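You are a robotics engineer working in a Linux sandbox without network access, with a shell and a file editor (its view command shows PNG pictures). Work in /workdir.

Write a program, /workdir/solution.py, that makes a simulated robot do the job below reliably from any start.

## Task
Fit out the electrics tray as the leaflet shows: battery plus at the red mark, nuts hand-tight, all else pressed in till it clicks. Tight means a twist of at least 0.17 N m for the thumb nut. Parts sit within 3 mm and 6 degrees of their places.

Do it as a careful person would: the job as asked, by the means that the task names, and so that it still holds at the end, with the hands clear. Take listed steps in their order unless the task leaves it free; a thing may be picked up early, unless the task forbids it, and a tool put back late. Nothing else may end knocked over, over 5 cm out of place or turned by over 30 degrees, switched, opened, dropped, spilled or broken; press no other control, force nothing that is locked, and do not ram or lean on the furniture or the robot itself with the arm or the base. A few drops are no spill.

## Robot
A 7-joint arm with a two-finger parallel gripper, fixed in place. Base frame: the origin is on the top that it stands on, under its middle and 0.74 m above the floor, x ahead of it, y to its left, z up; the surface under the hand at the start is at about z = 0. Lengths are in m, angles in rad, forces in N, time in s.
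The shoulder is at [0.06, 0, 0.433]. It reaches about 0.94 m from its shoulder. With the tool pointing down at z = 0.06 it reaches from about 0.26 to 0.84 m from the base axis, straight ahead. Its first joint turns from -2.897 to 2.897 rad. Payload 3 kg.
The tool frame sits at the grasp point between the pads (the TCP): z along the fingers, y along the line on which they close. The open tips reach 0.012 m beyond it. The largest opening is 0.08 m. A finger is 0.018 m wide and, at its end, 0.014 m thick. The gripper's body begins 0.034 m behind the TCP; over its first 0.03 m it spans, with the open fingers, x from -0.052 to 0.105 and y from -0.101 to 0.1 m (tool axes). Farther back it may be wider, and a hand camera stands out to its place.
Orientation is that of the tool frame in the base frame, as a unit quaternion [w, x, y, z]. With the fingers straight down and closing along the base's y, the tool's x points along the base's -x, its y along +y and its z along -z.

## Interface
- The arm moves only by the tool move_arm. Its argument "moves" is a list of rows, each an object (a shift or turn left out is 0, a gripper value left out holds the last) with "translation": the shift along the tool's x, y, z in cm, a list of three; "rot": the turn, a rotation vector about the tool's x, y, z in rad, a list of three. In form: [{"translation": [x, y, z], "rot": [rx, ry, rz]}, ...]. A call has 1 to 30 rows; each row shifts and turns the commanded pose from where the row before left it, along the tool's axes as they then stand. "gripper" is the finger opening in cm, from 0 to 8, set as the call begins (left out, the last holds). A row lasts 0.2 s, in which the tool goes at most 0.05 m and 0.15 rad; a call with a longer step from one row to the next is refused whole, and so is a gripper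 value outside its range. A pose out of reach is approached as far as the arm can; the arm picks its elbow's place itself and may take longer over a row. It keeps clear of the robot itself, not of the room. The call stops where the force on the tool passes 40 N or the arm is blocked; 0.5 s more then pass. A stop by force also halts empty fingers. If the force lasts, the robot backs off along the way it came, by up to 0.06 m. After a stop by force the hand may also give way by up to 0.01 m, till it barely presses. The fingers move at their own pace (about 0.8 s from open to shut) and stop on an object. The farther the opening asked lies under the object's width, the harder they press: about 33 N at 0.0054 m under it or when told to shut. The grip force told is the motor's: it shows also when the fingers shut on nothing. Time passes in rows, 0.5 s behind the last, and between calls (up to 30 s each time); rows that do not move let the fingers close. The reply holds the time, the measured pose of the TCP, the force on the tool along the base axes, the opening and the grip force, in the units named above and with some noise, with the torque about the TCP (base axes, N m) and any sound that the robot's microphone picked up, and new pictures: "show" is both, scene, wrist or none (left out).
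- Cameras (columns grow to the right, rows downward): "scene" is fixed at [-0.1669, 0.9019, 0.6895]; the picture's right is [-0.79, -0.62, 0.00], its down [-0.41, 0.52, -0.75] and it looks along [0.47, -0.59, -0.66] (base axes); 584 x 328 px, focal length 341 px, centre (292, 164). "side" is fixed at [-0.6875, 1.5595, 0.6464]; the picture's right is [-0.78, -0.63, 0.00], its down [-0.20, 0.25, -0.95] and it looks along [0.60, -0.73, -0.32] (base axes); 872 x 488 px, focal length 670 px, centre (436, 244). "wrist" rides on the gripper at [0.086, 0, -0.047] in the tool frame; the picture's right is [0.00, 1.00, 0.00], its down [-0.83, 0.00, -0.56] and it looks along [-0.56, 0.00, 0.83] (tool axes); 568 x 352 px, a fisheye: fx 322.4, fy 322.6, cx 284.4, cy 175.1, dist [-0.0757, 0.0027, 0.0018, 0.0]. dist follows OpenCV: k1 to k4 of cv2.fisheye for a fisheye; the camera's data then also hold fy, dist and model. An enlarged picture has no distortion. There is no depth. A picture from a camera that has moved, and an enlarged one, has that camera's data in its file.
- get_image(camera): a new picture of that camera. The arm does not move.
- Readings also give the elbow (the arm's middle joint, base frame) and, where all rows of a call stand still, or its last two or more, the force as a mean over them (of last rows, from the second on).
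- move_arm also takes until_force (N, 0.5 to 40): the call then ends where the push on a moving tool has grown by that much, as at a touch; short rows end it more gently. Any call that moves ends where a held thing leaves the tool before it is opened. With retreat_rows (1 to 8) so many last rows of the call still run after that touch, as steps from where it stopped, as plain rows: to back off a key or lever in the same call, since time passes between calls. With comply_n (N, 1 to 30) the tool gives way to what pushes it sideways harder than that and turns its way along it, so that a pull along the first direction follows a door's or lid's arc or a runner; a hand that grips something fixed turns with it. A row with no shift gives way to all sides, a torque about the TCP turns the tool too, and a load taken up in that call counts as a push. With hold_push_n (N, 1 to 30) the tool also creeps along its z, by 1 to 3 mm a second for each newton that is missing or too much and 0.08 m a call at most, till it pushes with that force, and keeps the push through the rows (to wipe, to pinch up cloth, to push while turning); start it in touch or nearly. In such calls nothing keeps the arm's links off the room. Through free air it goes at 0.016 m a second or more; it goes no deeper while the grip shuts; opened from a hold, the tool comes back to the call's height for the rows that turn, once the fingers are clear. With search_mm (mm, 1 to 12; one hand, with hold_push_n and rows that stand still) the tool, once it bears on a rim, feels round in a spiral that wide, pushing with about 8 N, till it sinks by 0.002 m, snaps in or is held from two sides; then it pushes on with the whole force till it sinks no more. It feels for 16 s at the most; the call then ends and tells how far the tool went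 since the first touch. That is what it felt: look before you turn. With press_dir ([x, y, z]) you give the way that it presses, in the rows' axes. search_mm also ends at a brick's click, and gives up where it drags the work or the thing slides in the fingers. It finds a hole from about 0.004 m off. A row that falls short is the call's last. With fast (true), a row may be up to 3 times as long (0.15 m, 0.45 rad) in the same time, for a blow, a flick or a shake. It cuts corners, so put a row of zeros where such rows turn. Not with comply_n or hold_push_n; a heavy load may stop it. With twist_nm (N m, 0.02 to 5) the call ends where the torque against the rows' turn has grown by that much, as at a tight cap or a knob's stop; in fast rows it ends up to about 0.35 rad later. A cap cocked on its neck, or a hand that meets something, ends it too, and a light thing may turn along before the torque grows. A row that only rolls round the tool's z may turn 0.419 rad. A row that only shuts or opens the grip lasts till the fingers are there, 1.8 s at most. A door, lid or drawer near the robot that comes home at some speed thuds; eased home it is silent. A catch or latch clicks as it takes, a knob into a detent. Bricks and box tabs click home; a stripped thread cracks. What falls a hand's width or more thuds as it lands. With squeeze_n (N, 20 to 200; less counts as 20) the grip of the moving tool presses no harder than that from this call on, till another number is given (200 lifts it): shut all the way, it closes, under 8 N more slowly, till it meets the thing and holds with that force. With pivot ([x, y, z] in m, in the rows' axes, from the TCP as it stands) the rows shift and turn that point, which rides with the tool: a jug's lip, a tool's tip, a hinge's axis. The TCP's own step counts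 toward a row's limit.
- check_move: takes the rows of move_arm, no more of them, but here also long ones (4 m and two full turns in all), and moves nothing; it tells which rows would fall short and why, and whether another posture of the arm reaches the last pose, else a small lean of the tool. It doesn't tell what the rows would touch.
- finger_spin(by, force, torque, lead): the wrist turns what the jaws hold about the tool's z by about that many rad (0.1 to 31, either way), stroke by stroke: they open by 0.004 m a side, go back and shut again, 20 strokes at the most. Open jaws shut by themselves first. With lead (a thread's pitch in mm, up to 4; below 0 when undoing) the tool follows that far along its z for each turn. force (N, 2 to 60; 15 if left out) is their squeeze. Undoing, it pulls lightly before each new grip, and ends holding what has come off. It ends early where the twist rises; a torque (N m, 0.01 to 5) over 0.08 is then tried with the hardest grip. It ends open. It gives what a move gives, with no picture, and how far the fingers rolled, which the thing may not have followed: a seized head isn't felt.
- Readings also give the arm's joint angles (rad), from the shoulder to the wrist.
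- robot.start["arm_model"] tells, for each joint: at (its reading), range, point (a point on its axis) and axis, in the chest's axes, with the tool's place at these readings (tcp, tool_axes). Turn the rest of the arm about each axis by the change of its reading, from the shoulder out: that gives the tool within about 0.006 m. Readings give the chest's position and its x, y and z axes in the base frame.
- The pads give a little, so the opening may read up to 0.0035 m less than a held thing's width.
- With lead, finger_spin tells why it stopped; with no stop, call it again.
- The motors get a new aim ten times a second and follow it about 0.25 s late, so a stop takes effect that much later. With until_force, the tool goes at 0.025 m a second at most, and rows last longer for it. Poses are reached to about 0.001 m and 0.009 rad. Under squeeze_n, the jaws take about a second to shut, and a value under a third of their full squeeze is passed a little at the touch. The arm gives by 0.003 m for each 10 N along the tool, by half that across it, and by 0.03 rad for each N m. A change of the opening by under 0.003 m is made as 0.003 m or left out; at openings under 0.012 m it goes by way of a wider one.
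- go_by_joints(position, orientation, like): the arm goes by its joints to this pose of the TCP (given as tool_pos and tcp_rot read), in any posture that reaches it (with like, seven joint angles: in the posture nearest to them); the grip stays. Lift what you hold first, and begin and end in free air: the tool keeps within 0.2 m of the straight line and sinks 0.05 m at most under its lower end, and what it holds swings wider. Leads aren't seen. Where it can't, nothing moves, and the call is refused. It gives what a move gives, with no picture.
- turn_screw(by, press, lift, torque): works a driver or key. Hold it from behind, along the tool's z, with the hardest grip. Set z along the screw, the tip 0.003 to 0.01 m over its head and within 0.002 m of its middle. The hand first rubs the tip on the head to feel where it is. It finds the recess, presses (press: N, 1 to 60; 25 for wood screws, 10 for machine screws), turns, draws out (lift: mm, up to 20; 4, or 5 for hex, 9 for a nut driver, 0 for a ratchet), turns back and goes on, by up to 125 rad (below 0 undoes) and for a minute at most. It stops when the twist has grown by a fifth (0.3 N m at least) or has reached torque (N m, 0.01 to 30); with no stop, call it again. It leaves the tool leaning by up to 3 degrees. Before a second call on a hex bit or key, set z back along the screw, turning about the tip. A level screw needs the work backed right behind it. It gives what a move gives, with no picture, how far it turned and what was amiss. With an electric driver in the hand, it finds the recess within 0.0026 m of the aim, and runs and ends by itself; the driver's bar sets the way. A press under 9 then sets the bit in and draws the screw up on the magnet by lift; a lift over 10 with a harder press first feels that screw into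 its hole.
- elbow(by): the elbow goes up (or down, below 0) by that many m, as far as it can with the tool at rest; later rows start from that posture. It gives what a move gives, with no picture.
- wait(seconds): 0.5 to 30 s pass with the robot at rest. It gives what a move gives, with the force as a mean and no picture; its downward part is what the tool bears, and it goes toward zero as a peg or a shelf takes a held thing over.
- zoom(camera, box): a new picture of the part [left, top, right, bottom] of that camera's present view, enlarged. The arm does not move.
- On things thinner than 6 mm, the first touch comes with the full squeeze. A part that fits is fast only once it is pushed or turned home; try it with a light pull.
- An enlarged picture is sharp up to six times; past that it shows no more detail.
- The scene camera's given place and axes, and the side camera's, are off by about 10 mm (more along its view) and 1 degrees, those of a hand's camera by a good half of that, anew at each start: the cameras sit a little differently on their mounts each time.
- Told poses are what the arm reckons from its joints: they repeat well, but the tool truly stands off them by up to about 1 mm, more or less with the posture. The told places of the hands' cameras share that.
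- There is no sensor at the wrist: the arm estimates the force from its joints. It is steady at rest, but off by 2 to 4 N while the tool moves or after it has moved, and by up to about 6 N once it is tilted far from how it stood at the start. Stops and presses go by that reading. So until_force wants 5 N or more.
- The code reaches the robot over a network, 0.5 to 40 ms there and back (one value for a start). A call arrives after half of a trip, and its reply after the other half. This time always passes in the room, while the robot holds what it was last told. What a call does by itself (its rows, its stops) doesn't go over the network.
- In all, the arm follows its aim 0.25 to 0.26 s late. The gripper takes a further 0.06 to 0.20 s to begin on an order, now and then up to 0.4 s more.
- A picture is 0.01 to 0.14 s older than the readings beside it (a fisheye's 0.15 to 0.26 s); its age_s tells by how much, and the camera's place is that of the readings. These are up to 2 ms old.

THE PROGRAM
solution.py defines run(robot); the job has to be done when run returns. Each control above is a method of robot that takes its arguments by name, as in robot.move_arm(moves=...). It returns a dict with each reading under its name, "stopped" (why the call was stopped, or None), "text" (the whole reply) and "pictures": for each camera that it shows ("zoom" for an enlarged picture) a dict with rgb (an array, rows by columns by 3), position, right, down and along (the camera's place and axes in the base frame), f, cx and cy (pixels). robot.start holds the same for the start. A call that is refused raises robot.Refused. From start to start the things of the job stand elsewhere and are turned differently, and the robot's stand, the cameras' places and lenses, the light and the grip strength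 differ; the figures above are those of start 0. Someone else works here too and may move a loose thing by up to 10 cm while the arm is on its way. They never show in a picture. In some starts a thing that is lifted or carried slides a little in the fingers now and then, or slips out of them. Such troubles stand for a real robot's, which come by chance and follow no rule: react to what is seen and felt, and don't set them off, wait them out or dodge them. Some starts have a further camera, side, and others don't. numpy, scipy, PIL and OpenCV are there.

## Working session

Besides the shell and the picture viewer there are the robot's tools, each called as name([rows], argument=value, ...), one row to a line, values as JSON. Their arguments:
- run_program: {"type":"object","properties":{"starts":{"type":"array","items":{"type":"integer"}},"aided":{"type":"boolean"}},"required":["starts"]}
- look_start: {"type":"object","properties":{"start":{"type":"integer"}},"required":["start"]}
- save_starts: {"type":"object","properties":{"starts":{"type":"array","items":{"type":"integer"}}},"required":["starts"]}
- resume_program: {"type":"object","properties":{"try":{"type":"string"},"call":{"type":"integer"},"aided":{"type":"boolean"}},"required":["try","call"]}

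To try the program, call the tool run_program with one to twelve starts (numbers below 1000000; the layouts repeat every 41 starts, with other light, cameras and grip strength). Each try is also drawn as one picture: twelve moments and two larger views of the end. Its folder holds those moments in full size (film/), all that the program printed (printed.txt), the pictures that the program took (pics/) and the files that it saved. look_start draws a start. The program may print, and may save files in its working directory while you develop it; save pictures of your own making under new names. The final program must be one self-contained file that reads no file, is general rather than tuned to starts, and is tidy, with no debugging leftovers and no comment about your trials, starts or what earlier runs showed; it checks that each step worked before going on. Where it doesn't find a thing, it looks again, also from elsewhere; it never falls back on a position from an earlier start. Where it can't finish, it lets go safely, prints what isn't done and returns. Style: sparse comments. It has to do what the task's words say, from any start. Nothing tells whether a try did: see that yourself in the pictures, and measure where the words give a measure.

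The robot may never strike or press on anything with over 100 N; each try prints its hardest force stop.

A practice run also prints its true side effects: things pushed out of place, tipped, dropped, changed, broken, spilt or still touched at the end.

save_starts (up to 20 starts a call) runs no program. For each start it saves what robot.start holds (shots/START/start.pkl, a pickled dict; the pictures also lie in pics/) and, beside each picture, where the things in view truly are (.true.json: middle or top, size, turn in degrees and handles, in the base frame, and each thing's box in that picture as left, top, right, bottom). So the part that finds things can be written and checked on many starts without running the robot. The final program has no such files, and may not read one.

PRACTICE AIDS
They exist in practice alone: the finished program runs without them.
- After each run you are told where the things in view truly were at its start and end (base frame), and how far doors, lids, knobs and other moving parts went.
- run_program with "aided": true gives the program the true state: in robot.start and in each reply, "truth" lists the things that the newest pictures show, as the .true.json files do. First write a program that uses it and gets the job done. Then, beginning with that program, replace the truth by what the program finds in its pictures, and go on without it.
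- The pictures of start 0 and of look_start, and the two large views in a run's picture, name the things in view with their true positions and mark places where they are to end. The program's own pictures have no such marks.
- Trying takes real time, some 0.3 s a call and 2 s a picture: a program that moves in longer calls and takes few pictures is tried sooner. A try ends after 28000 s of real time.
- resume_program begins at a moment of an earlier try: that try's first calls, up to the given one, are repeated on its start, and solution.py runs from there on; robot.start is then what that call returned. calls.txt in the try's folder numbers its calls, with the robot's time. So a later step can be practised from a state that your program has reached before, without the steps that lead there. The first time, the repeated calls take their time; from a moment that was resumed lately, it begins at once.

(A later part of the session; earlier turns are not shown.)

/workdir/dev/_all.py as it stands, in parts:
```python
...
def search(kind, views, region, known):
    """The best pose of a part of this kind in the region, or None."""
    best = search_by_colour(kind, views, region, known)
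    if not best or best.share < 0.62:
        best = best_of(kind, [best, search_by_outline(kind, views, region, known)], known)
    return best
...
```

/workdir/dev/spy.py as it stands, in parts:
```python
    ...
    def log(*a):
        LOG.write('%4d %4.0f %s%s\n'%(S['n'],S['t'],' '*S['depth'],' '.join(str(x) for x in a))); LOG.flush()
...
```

```bash
cd /workdir; cat src/50_station.py src/90_run.py; cat dev/seg.py dev/spy.py dev/ed.py dev/build.sh
```

```text
# ---------------------------------------------------------------- moving about and looking

BERTH = 22.0


class Station:
    """The arm and its camera at the bench."""

    def __init__(self, robot):
        self.robot = robot
        self.arm = Arm(robot)
        self.joints = self.arm.joints
        self.lens = robot.start['pictures']['wrist']
        self.mount = inv(self.arm.told) @ View([self.lens], None, 0).mount
        self.correction = np.eye(4)
        self.gains = np.ones(3, np.float32)
        self.fixed = self.scenery = STAND
        self.leaflet = LEAFLET_ANYWHERE
        self.loose = Boxes()
        self.load = Boxes()

    def obstacles(self):
        return self.fixed + self.loose

    def arm_clearance(self, q, obstacles=None):
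        centres, radii = self.joints.balls(q)
        obstacles = self.obstacles() if obstacles is None else obstacles
        return (obstacles.distance(carry(self.arm.base, centres)).min(-1) - radii).min(-1)

    def posture(self, T, also=(), obstacles=None, margin=12):
        """The easiest clear posture at T from which the other poses can be reached, and its strain."""
        to_base = inv(self.arm.base)
        q = self.joints.postures(to_base @ T)
        strain = self.joints.strain(q)
        for _ in range(5):
            if not len(q) or strain.min() > 3:
                break
            best = strain.argmin()
            way = [q[best]]
            for other in also:
                way.append(self.joints.follow(way[-1], to_base @ other))
                if way[-1] is None or self.joints.slack(way[-1]) < 0.04:
                    break
            else:
                if self.arm_clearance(np.array(way), obstacles).min() > margin:
                    return way[-1], float(self.joints.strain(np.array(way)).max())
            keep = abs(q - q[best]).max(1) > 0.35
            q, strain = q[keep], strain[keep]
        return None, np.inf

    def gaps(self, q):
        """The room round the hand and round the arm's links in each posture."""
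        movers = fingers(self.arm.width, self.arm.width) + HAND + self.load
        T = self.arm.base @ self.joints.forward(q)
        return clearance(movers, T, self.obstacles(), BERTH).min(1), np.minimum(self.arm_clearance(q), BERTH)

    def hazard(self, a, b):
        """The cost of swinging between two postures: for passing close to things, and for carrying a load high."""
        length = abs(b - a).max()
        count = 6 + max(14 * length, norm(self.joints.forward(a) - self.joints.forward(b)).sum() / 25)
        q = a + np.linspace(0, 1, int(count))[:, None] * (b - a)
        hand, links = self.gaps(q)
        if hand.min() < min(hand[0], hand[-1], 7) - 1.5 or links.min() < min(links[0], links[-1], 14) - 3:
            return np.inf
        p = self.joints.forward(q)[:, :3, 3]
        chord = np.linspace(p[0], p[-1], 20)
        if norm(p[:, None] - chord).min(1).max() > 170 or p[:, 2].min() < chord[:, 2].min() - 40:
            return np.inf
        due = np.minimum(hand[0] + 0.15 * norm(p - p[0]), hand[-1] + 0.15 * norm(p - p[-1]))
        height = bool(len(self.load.h)) * max(p[:, 2].mean() - 80, 0)
        return 0.5 * (np.minimum(due, BERTH) - hand - 1).clip(0).max() + length * height / 100

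    def raised(self, q, height):
        T = self.arm.base @ self.joints.forward(q)
        if T[2, 3] >= height:
            return q
        outward = unit((T[:3, 3] - self.arm.base[:3, 3]) * (1, 1, 0))
        for out in (0, 50, 110, -60):
            up = self.joints.follow(q, inv(self.arm.base) @ shifted(T, UP * (height - T[2, 3]) + outward * out))
            if up is not None and self.joints.slack(up) > 0.02:
                return up
        return q

    def aside(self, q):
        """The nearest posture level with q from which the hand can rise."""
        for far, heading in [(0, 0), *grid((30, 60, 100, 150), around(8))]:
            side = self.joints.follow(q, shifted(self.joints.forward(q), far * rot(2, heading)[:, 0]))
            if side is not None and self.joints.slack(side) > 0.02:
                if self.hazard(q, side) + self.hazard(side, self.raised(side, 150)) < np.inf:
                    return side
        return q

    def stopovers(self, ends):
        ends = [*map(self.aside, ends), ends.mean(0)]
        stops = [self.raised(end, height) for end in ends for height in (0, 115, 150, 200, 280, 380)]
        for end, (shoulder, elbow) in itertools.product(ends, ((0, 2.1), (-0.45, 2.4))):
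            stops += [np.r_[end[0], shoulder, 0, elbow, end[4:]], np.r_[end[0], shoulder, 0, elbow, 0, 1.1, end[6]]]
        stops = np.unique(stops, axis=0)
        return stops[np.minimum(*self.gaps(stops)) > 5]

    def above(self, q):
        """The posture straight over q, as little higher as gives the hand room to swing, and how much higher it is."""
        ways, lifts = [q], (0, 10, 22, 36, 52, 70)
        for lift in lifts[1:]:
            up = self.joints.follow(ways[-1], shifted(self.joints.forward(q), UP * lift))
            if up is None or self.joints.slack(up) < 0.04:
                break
            ways.append(up)
        room = np.minimum(*self.gaps(np.array(ways)))
        best = np.where(np.cumprod(room > min(room[0], 4) - 0.5), np.minimum(room, 10), -np.inf).argmax()
        return ways[best], lifts[best]

    def route(self, q, barred):
        """The postures on the way to q, which is as low as is safe and has none of the barred legs."""
        stops = np.array([self.arm.q, q])
        if barred or self.hazard(*stops) > 0.8:
            stops = np.r_[stops, self.stopovers(stops)]
        costs = abs(stops[:, None] - stops).max(-1) + 0.5
        for leg in barred:
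            costs[np.ix_(*[abs(stops - end).max(1) < 0.2 for end in leg])] = np.inf
        known = set()
        while True:
            before = dijkstra(np.where(costs < np.inf, costs, 0), indices=0, return_predecessors=True)[1]
            if before[1] < 0:
                raise Trouble('there is no clear way to a place')
            way = [1]
            while way[0] != 0:
                way.insert(0, before[way[0]])
            legs = [leg for leg in zip(way, way[1:]) if leg not in known]
            if not legs:
                return stops[way[1:]]
            for i, j in legs:
                costs[i, j] += self.hazard(stops[i], stops[j])
                known.add((i, j))

    def travel(self, T, q):
        """Goes through free air to T, which the posture q reaches."""
        rise, (q, lift), barred = self.above(self.arm.q)[1], self.above(q), []
        if rise:
            self.arm.nudge(UP * rise, 15)
        while len(barred) < 25:
            way = self.route(q, barred)
            for left, stop in zip(range(len(way))[::-1], way):
                if not self.arm.swing(stop, None if left else shifted(T, UP * lift)):
                    barred.append((self.arm.q, stop))
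                    break
            else:
                if not lift or self.arm.line(T, 12):
                    return
                break
        raise Trouble('the arm found no way to a place')

    def camera(self, T):
        return T @ self.mount @ self.correction

    def zoom(self, boxes):
        self.arm.rest()
        pictures = [self.robot.zoom(camera='wrist', box=box)['pictures']['zoom'] for box in boxes]
        return self.register(View(pictures, self.arm.told, self.arm.width))

    def register(self, view):
        view.T = self.arm.base @ view.mount @ self.correction
        view.gains = self.gains
        view.blockers = fingers(view.opening, view.opening).at(self.arm.base @ view.told)
        return view

    def shoot(self, points, grain=0.5):
        """A view that takes in the points, with pixels of at most about grain mm."""
        p = carry(inv(self.camera(self.arm.T)), points)
        xy = np.clip(p[:, :2] / np.maximum(p[:, 2:], 10), (-0.7, -0.58), (0.7, 0.5))
        lo, extent = xy.min(0), np.maximum(np.ptp(xy, axis=0), 0.05)
        counts = np.ceil(extent / (540 * grain / max(p[:, 2].mean(), 40)))
        half = max(0.525 * (extent / counts).max(), 0.14)
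        boxes = []
        for tile in grid(*map(range, counts.astype(int))):
            corners = lo + extent * (tile + 0.5) / counts + half * grid((-1, 1), (-1, 1))
            theta = np.arctan(norm(corners))
            radius = theta * (1 + self.lens['dist'][0] * theta ** 2) * self.lens['f']
            uv = unit(corners) * radius[:, None] + (self.lens['cx'], self.lens['cy'])
            u, v = np.clip(uv, 0, self.lens['rgb'].shape[1::-1]).round().T
            boxes.append([int(u[:2].max()), int(v[::2].max()), int(u[2:].min()), int(v[1::2].min())])
        view = self.zoom(boxes)
        view.middle = np.mean(points, 0)
        return view

    def relate(self, view, blockers=Boxes()):
        """Sets the view right by the bench's edges in it; returns the correction."""
        patch = Patch(view, view.middle, 600, 'bright', blockers=blockers)
        near, far = (fit(BENCH, [patch], np.eye(4), [spread, spread, 0.8] + [0.002] * 3, reaches, view.middle)
                     for spread, reaches in ((0.8, (2, 1.5, 1, 0.7)), (3, (5, 3.5, 2, 1.2, 0.7))))
        drift = inv(far if support(BENCH, [patch], far)[0] > 1.2 * support(BENCH, [patch], near)[0] + 25 else near)
        view.T, view.blockers = drift @ view.T, view.blockers.at(drift)
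        return drift

    def viewpoint(self, target, distance, bearing, slant=0.55, freedom=0.8):
        """A clear pose from which the camera sees the target from about this bearing and slant."""
        turn, lower, above, far = grid(steps(freedom, 0.2), (0, -0.15, 0.2), (0.15, 0, 0.3), (1, 1.25, 1.55, 2)).T
        R = tool(bearing + turn + PI, 0.6 - slant - lower - above)
        sight = (rot(2, bearing + turn) @ rot(1, slant + lower))[:, :, 2]
        eyes = target + sight * (distance * far)[:, None]
        T = pose(eyes - R @ self.mount[:3, 3], R)
        cost = abs(turn) + 1.5 * abs(lower) + 2 * abs(above - 0.15) + 1.5 * (far - 1)
        obstacles = self.obstacles()
        movers = fingers(self.arm.width, self.arm.width) + HAND + self.load
        cost += 9 * (clearance(movers, T, obstacles, 25).min(1) < 25)
        cost += 2 * obstacles.hide(target + sight * 22, eyes)
        best = (8, None, None)
        for i in np.argsort(cost):
            if cost[i] >= best[0]:
                break
            q, strain = self.posture(T[i], margin=25)
            best = min(best, (cost[i] + strain, T[i], q), key=lambda item: item[0])
        if best[1] is None:
            raise Trouble('no place to look from')
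        return best[1:]

    def find_tray(self):
        def overlook(azimuth):
            T = pose(rot(2, azimuth) @ (390, 0, 400), tool(azimuth, 0.45))
            self.travel(T, self.posture(T)[0])

        if self.arm.T[2, 3] < 330:
            self.arm.nudge(UP * (330 - self.arm.T[2, 3]))
        for azimuth in (0.2, 0.9, -0.6, -1.4, 1.6):
            overlook(azimuth)
            for T in tray_candidates(self.zoom([[0, 0, *self.lens['rgb'].shape[1::-1]]])):
                if 250 < norm(T[:2, 3]) < 700 and T[0, 3] > 0:
                    overlook(np.arctan2(T[1, 3], T[0, 3]))
                    T, share = tray_in(self.shoot(carry(T, TRAY_CORNERS), 1), T)
                    if share > 0.4:
                        return self.set_board(T)
        raise Trouble('the tray was not found')

    def set_board(self, T):
        """T is the board's pose in the robot's frame."""
        middle = carry(T, [TRAY_MIDDLE])[0]
        R = rot(2, np.arctan2(T[1, 0], T[0, 0]))
        self.arm.base = inv(pose((middle - R @ TRAY_MIDDLE) * (1, 1, 0), R))
        self.nominal = self.arm.base
        self.furnish(self.leaflet)

    def furnish(self, leaflet):
        self.leaflet, stand = leaflet, STAND.at(self.nominal)
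        self.scenery = stand if leaflet is LEAFLET_ANYWHERE else stand + leaflet
        self.furniture = FITTINGS + ROOM + leaflet + stand
        self.fixed = GROUND + self.furniture

    def survey(self, turn=0.0):
        """Views of the whole bench, from both sides."""
        views = []
        for x, bearing in ((-330, 0), (-330, PI), (0, PI), (0, 0), (330, PI), (330, 0)):
            try:
                self.travel(*self.viewpoint(np.array([x, 20.0, 10]), 400, bearing + turn, 0.45))
            except Trouble:
                continue
            views.append(self.shoot(grid((x - 200, x + 200), (-230, 245), [10]), 0.55))
        return views

    def calibrate(self):
        """Finds the camera's true place on the hand and the board's on the table; returns a survey."""
        views, trays = [], []
        for bearing in (-PI / 2, PI, PI / 2, 0, 2.4, -0.8, 0.8, -2.4):
            aside = rot(2, bearing)[:, 1] * 70 * (-1) ** len(views)
            try:
                self.travel(*self.viewpoint(TRAY_MIDDLE + aside, 280, bearing, 0.45, 0.4))
            except Trouble:
                continue
            view = self.shoot(TRAY_CORNERS)
            T, share = tray_in(view, np.eye(4))
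            if share > 0.4:
                views.append(view)
                trays.append(inv(view.T) @ T)
            if len(views) == 4:
                break
        if len(views) < 3:
            raise Trouble('the tray could not be measured')

        def board(x):
            return pose((x[6], x[7], 0), rot(2, x[8]))

        def place(x):
            return inv(self.arm.base @ np.array([view.mount for view in views]) @ moved(np.eye(4), x)) @ board(x)

        def adopt(x):
            self.correction = moved(np.eye(4), x)
            self.set_board(inv(self.arm.base) @ board(x))
            for view in views:
                self.register(view)
            x[6:] = 0

        spread = np.array([6, 6, 12, 0.015, 0.015, 0.015, 30, 30, 0.1])
        probes = TRAY_MIDDLE + grid((-90, 90), (-50, 50), [0])
        x = np.zeros(9)
        for _ in range(3):
            miss = [carry(place(x + d), probes).ravel() for d in np.r_[[0 * x], np.diag(spread * 1e-3)]]
            J, r = np.transpose(miss[1:] - miss[0]) * 1e3, miss[0] - carry(np.array(trays), probes).ravel()
            x += np.linalg.solve(J.T @ J + np.eye(9), -J.T @ r - x / spread) * spread
        adopt(x)
        self.gains = white_balance(views)
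        survey = self.survey()
        views += survey
        patches = [Patch(view, view.middle, 600, 'bright') for view in views]
        adopt(align(BENCH, patches, place, spread, (5, 4, 3, 2, 1.5, 1, 0.7), x))
        self.furnish(leaflet_in(survey))
        return survey


def run(robot):
    fitter = Fitter(robot)
    try:
        fitter.work()
    except (Trouble, robot.Refused) as trouble:
        print('Stopped:', trouble)
    fitter.retire()
    missing = [seat.kind.name for seats in fitter.steps for seat in seats if not seat.part]
    missing += ['the nuts are not tight'] * (not fitter.tight)
    print('Not done: ' + ', '.join(missing) if missing else 'The tray is fitted out.')

LIMIT=4200
SEGS=[3]
def HOOK(S,log):
    _l=leaflet
    init=Fitter.__init__
    def init2(self,r):
        init(self,r)
        k=SEGS[int(r.start['pictures']['wrist']['rgb'].sum())%len(SEGS)]
        log('SEGMENT',k); print('SEGMENT',k)
        st=self.steps
        self.steps=[st[:2],st[2:4],st[4:],st,st[2:]][k]
    Fitter.__init__=init2

import pickle, time, traceback, sys as _sys
_run = run
def run(robot):
    LOG=open('log.txt','w'); S={'t':0,'n':0,'truth':[],'depth':0,'F':None,'views':[],'t0':time.time(),'cpu':time.process_time()}
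    np.set_printoptions(precision=1,suppress=True,linewidth=200)
    def log(*a):
        LOG.write('%4d %4.0f %s%s\n'%(S['n'],S['t'],' '*S['depth'],' '.join(str(x) for x in a))); LOG.flush()
    known=('t:','tool_pos','tcp_rot','ft_force','wrist_torque','grip_width','finger_force','joint angles','elbow','chest position','chest axes','joints allow','mean force','stops so far')
    class R:
        Refused=robot.Refused; start=robot.start
        def __getattr__(s,k):
            f=getattr(robot,k)
            def g(**kw):
                try: r=f(**kw)
                except robot.Refused as e: log('!refused',k,str(e)[:150],*([np.round(S['F'].arm.q,2).tolist(),np.round(kw['like'],2).tolist()] if 'like' in kw else [])); raise
                S['n']+=1
                S['t']=r.get('t',S['t'])
                if r.get('truth'): S['truth']=r['truth']
                if k in('move_arm','go_by_joints','finger_spin'):
                    ex=[l[:130] for l in r['text'].split('\n') if l and not l.startswith(known)]
                    F=S['F']
                    if ex and F: log('.',k[:4],(F.arm.base@np.r_[np.array(r['tool_pos'])*1000,1])[:3],'F',np.array(r['ft_force']),'w%.1f'%(r['grip_width']*1000),[e.replace('the force on the tool changed by as much as was asked','UF').split('; the')[0] for e in ex])
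                return r
            return g
    SHORT={'scooter battery':'battery','hold-down bar':'bar','five amp fuse':'5 A fuse','ten amp fuse':'10 A fuse','fifteen amp fuse':'15 A fuse','twenty amp fuse':'20 A fuse','thirty amp fuse':'30 A fuse','thumb nut':'thumb nut','terminal cap':'cap','square relay':'relay','ignition unit':'ignition unit','finned regulator':'regulator','round flasher':'flasher','fuse cover':'fuse cover'}
    def mid(kind,T): return carry(T,[(kind.corners.min(0)+kind.corners.max(0))/2])[0]
    def tru(kind,T):
        F=S['F']; ts=[t for t in S['truth'] if SHORT.get(t['name'])==kind.name.replace('red ','').replace('black ','')]
        if not ts or T is None: return ''
        B=getattr(F,'true_base',None)
        if B is None:
            b=inv(F.nominal); a=np.round(np.arctan2(b[1,0],b[0,0])/(PI/4))*PI/4
            c=min([(285,280),(235,380),(470,68),(285,380),(285,180),(400,-4),(380,-235),(380,-285),(435,103)],key=lambda c:norm(b[:2,3]-c))
            B=F.true_base=inv(pose((*c,0),rot(2,a)))
        m=mid(kind,T); cs=[carry(B,[np.array(t['centre'])*1000])[0] for t in ts]; i=int(np.argmin(norm(np.array(cs)-m)))
        return 'ERR%s tilt %d/%d'%(m-cs[i],np.degrees(angle_between(T[:3,2],UP)),ts[i]['tilt'])
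    def show(x):
        if isinstance(x,Part): return '<%s %s>'%(x.kind.name,None if x.T is None else mid(x.kind,x.T))
        if isinstance(x,Seat): return '[%s %d]'%(x.kind.name,x.T[0,3])
        if isinstance(x,Find): return 'Find(%s z%s %.2f %s) %s'%(mid(x.kind,x.T),x.T[:3,2].round(2).tolist(),x.share,'R' if x.resting else 'free',tru(x.kind,x.T))
        if isinstance(x,Plan):
            if x.cost==np.inf and not hasattr(x,'end'): return 'Plan(none)'
            d=x.__dict__; return 'Plan(%.1f %s)'%(x.cost,' '.join([d['part'].kind.name if 'part' in d else '','P='+show(d['P']) if 'P' in d else '','push%s'%d['push'] if d.get('push') is not None else 'drag->'+show(d['path'][-1]) if d.get('path') is not None else ('%s%d^%.0f'%(type(d['goal']).__name__,d['goal'].T[0,3],d['end'][2,3]-d['goal'].T[2,3]) if d.get('goal') else 'floor'),'w%.0f'%d['width'] if 'width' in d else '','' if d.get('flush',True) else 'SKEW']))
        if isinstance(x,np.ndarray) and x.shape==(4,4): return '%s/y%d,t%d'%(x[:3,3],np.degrees(np.arctan2(x[1,1],x[0,1]))-90,np.degrees(np.arccos(np.clip(-x[2,2],-1,1)))*np.sign(x[2,0]+1e-9))
        if isinstance(x,(float,np.floating)): return '%.2f'%x
        if isinstance(x,(tuple,)): return '('+','.join(show(y) for y in x)+')'
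        if isinstance(x,(list,View,Boxes)): return '_'
        return str(x)
    def wrap(cls,name,before=True):
        f=getattr(cls,name)
        def g(self,*a,**k):
            args=' '.join(show(x) for x in a); t0=time.process_time()
            if before: log(name,args)
            S['depth']+=1
            try: r=f(self,*a,**k)
            except Exception as e: S['depth']-=1; log('!'+name,type(e).__name__,e); raise
            S['depth']-=1; dt=time.process_time()-t0
            if not before or r is not None: log(('=' if before else name+' '+args+' ='),show(r),'(%.0fs cpu)'%dt if dt>3 and not before else '')
            return r
        setattr(cls,name,g)
    for n in 'pick insert park set_down press screw push slide inspect hunt finish recover release review pry'.split(): wrap(Fitter,n)
    for n in 'next_step descend drive locate ending free_spot helper_for make_way clearing'.split(): wrap(Fitter,n,False)
    wrap(Fitter,'play',False)
    def world(F): return [(p.kind.name,p.T,bool(p.seat),p.sure) for p in F.parts]
    _look=Fitter.look; _hand=Fitter.in_hand; _sighted=Fitter.sighted; _seek=Fitter.seek; _zoom=Fitter.zoom
    def zoom(self,boxes):
        v=_zoom(self,boxes); v.id=len(S['views']); S['views'].append([v,None]); S['views'][-1][1]=dict(n=S['n'],world=world(self),tool=self.arm.T,truth=S['truth'],q=self.arm.q)
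        if v.id>14:
            old=S['views'][v.id-14]; old[0]=pack(old[0])
        return v
    def pack(v):
        if isinstance(v,dict): return v
        d=dict(v.__dict__); d['rgb']=cv2.imencode('.jpg',v.rgb,[1,95,cv2.IMWRITE_JPEG_SAMPLING_FACTOR,cv2.IMWRITE_JPEG_SAMPLING_FACTOR_444])[1]; d['valid']=cv2.imencode('.png',v.valid)[1]; d['blockers']=(v.blockers.T,v.blockers.h); return d
    def look(self,*a,**k):
        v=_look(self,*a,**k); d=self.arm.base@inv(self.nominal); m=v.middle
        S['views'][v.id][1].update(tool=self.arm.T,held=self.held and (self.held.kind.name,self.held.G))
        log('view',v.id,v.rgb.shape[:2],'drift',carry(d,[m])[0]-m,'tool',show(self.arm.T)); return v
    _print=print; seen=set()
    def print2(*a):
        t=' '.join(map(str,a))
        if t not in seen and (len(seen)<6 or 'Setback' not in t): _print(t)
        seen.add(t)
    globals()['print']=print2
    def in_hand(self,view,part,loose=False):
        G=part.G; G2,share=_hand(self,view,part,loose); k=part.kind; D=inv(G2)@G
        S['views'][view.id][1]['G2']=G2
        log('in_hand %.2f'%share,'shift',k.middle(inv(G2))-k.middle(inv(G)),'turn',np.degrees(spin_of(D[:3,:3])),'w%.1f'%self.arm.width,tru(k,self.arm.T@inv(G2))); return G2,share
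    def sighted(self,part,views=None,lifts=(0,)):
        T=part.T; S['last']=None; r=_sighted(self,part,views,lifts); f=S['last']
        if f: S['views'][-1][1]['find']=(part.kind.name,f.T)
        log('sighted',part.kind.name if views else '',r,show(f),'HIDDEN' if f and f.hidden else '','moved %.1f'%difference(part.kind,f.T,T) if f else ''); return r
    _refine=refine; _search=search
    def refine2(*a,**k):
        S['last']=_refine(*a,**k); return S['last']
    def search2(*a,**k):
        S['note']=_search(*a,**k); return S['note']
    globals().update(refine=refine2,search=search2)
    def seek(self,part,views,region):
        t0=time.process_time(); S['note']=None; _seek(self,part,views,region); log('seek',part.kind.name,show(S['note']).split('ERR')[0],'%.0fs'%(time.process_time()-t0))
    Fitter.look=look; Fitter.in_hand=in_hand; Fitter.sighted=sighted; Fitter.seek=seek; Fitter.zoom=zoom
    _init=Fitter.__init__
    def init(self,r): _init(self,r); S['F']=self
    Fitter.__init__=init
    _adv=Fitter.advance
    def advance(self,seat):
        if seat is not S.get('seat'): log('######',show(seat)); S['seat']=seat
        st={k:v for k,v in self.__dict__.items() if k in('mount','correction','gains','nominal','lens')}
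        st.update(leaflet=(self.leaflet.T,self.leaflet.h),world=world(self),n=S['n'],base=self.arm.base,start={k:robot.start[k] for k in('arm_model','chest position') if k in robot.start},held=self.held and (self.parts.index(self.held),self.held.G),seats=[self.parts.index(s.part) if s.part else None for s in sum(self.steps,[])],q=self.arm.q,moves=[p.moves for p in self.parts])
        S.setdefault('states',[]).append(st)
        if time.time()-S['t0']>globals().get('LIMIT',4000): raise KeyboardInterrupt
        return _adv(self,seat)
    Fitter.advance=advance
    if 'STATE' in globals():
        st=STATE; S['n']=st['call']
        R.start={**st['start'],**robot.start,'pictures':{'wrist':st['lens']}}
        def prepare(F):
            for k in('mount','correction','gains','nominal'): setattr(F,k,st[k])
            F.arm.base=F.nominal; F.furnish(Boxes(*st["leaflet"]) if "leaflet" in st else LEAFLET.at(pose((0,229,3)))); F.arm.base=st['base']
            for p,(name,T,seated,sure) in zip(F.parts,st['world']): p.T=T; p.sure=sure; p.last=None if T is None else p.kind.middle(T)
            for s,i in zip(sum(F.steps,[]),st['seats']):
                if i is not None: s.part=F.parts[i]; s.part.seat=s
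            if st['held']: F.held=F.parts[st['held'][0]]; F.held.G=st['held'][1]; F.held.T=None; F.load=F.held.kind.boxes.at(inv(F.held.G))
            if 'EXPERIMENT' in globals():
                EXPERIMENT(F,log,S); raise KeyboardInterrupt
        Fitter.prepare=prepare
    if 'HOOK' in globals(): HOOK(S,log)
    try: _run(R())
    except KeyboardInterrupt: pass
    except BaseException: log(traceback.format_exc()); print(traceback.format_exc()[-600:])
    finally:
        print('robot %.0f s, real %.0f s, cpu %.0f s, calls %d'%(S['t'],time.time()-S['t0'],time.process_time()-S['cpu'],S['n']))
        pickle.dump(dict(views=[(pack(v),m) for v,m in S['views']],states=S.get('states',[])),open('spy.pkl','wb'))
def sub(f,a,b,n=1):
    import glob
    p=glob.glob('/workdir/src/%s*'%f)[0]; s=open(p).read(); assert s.count(a)>=1,(f,a); assert n!=1 or s.count(a)==1,(f,a,s.count(a)); open(p,'w').write(s.replace(a,b))
def cut(f,a,b,new):
    import glob
    p=glob.glob('/workdir/src/%s*'%f)[0]; s=open(p).read(); assert s.count(a)==1,(f,a,s.count(a)); i=s.index(a); j=s.index(b,i+1) if b else len(s); open(p,'w').write(s[:i]+new+s[j:])
#!/bin/bash
# build.sh [extra files]: src/*.py + extras -> solution.py
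cd /workdir; cat src/[0-9]*.py "$@" > solution.py; python3 -c "import ast;ast.parse(open('solution.py').read())"
```

```bash
cd /workdir; cp -r src dev/src_v2e; ls /tmp/ih.pkl; cat dev/e.py | head -30; cd dev; python3 - <<'E'
import pickle,numpy as np,collections,glob,re
d=collections.defaultdict(list)
for f in glob.glob('/workdir/runs/04[56]*/log.txt'):
    k=None
    for l in open(f):
        m=re.search(r'pick Plan\([\d.]+ (.*?) P=',l)
        if m: k=m.group(1)
        m=re.search(r'in_hand ([-\d.]+)',l)
        if m: d[k].append(float(m.group(1)))
for k,v in d.items(): print(k,len(v),np.percentile(v,[5,15,30,50,80]).round(2))
E
```

```text
/tmp/ih.pkl
import pickle,numpy as np
np.set_printoptions(precision=2,suppress=True,linewidth=170)
out=sum([pickle.load(open('/tmp/iht%d.pkl'%h,'rb')) for h in(0,1)],[])
for g in sorted({o[0] for o in out}):
  for sl in (0,1):
    r=np.array([o[2] for o in out if o[0]==g and (o[1]>0)==sl])
    if len(r): print('%-14s'%g,sl,len(r),'bad',(r[:,:,0]>1.1).sum(0),'verybad',((r[:,:,0]>2.5)|(r[:,:,1]>4)).sum(0),'med',np.median(r[:,:,0],0),'t',r[:,:,3].mean(0))
20 A fuse 33 [0.88 1.24 1.34 1.42 1.54]
10 A fuse 51 [0.94 1.4  1.48 1.56 1.67]
15 A fuse 26 [0.8  1.28 1.42 1.48 1.53]
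5 A fuse 39 [0.73 1.05 1.29 1.51 1.62]
30 A fuse 165 [0.65 0.82 0.97 1.28 1.5 ]
fuse cover 19 [1.32 1.45 1.52 1.59 1.82]
relay 24 [1.21 1.33 1.41 1.46 1.63]
flasher 15 [1.07 1.33 1.45 1.5  1.75]
regulator 19 [1.   1.03 1.04 1.06 1.5 ]
ignition unit 18 [1.19 1.23 1.4  1.54 1.66]
battery 8 [1.37 1.42 1.44 1.48 1.53]
bar 24 [1.56 1.58 1.6  1.67 1.69]
thumb nut 15 [1.26 1.32 1.35 1.42 1.46]
red cap 10 [1.17 1.25 1.32 1.38 1.45]
black cap 15 [1.18 1.24 1.27 1.34 1.51]
```

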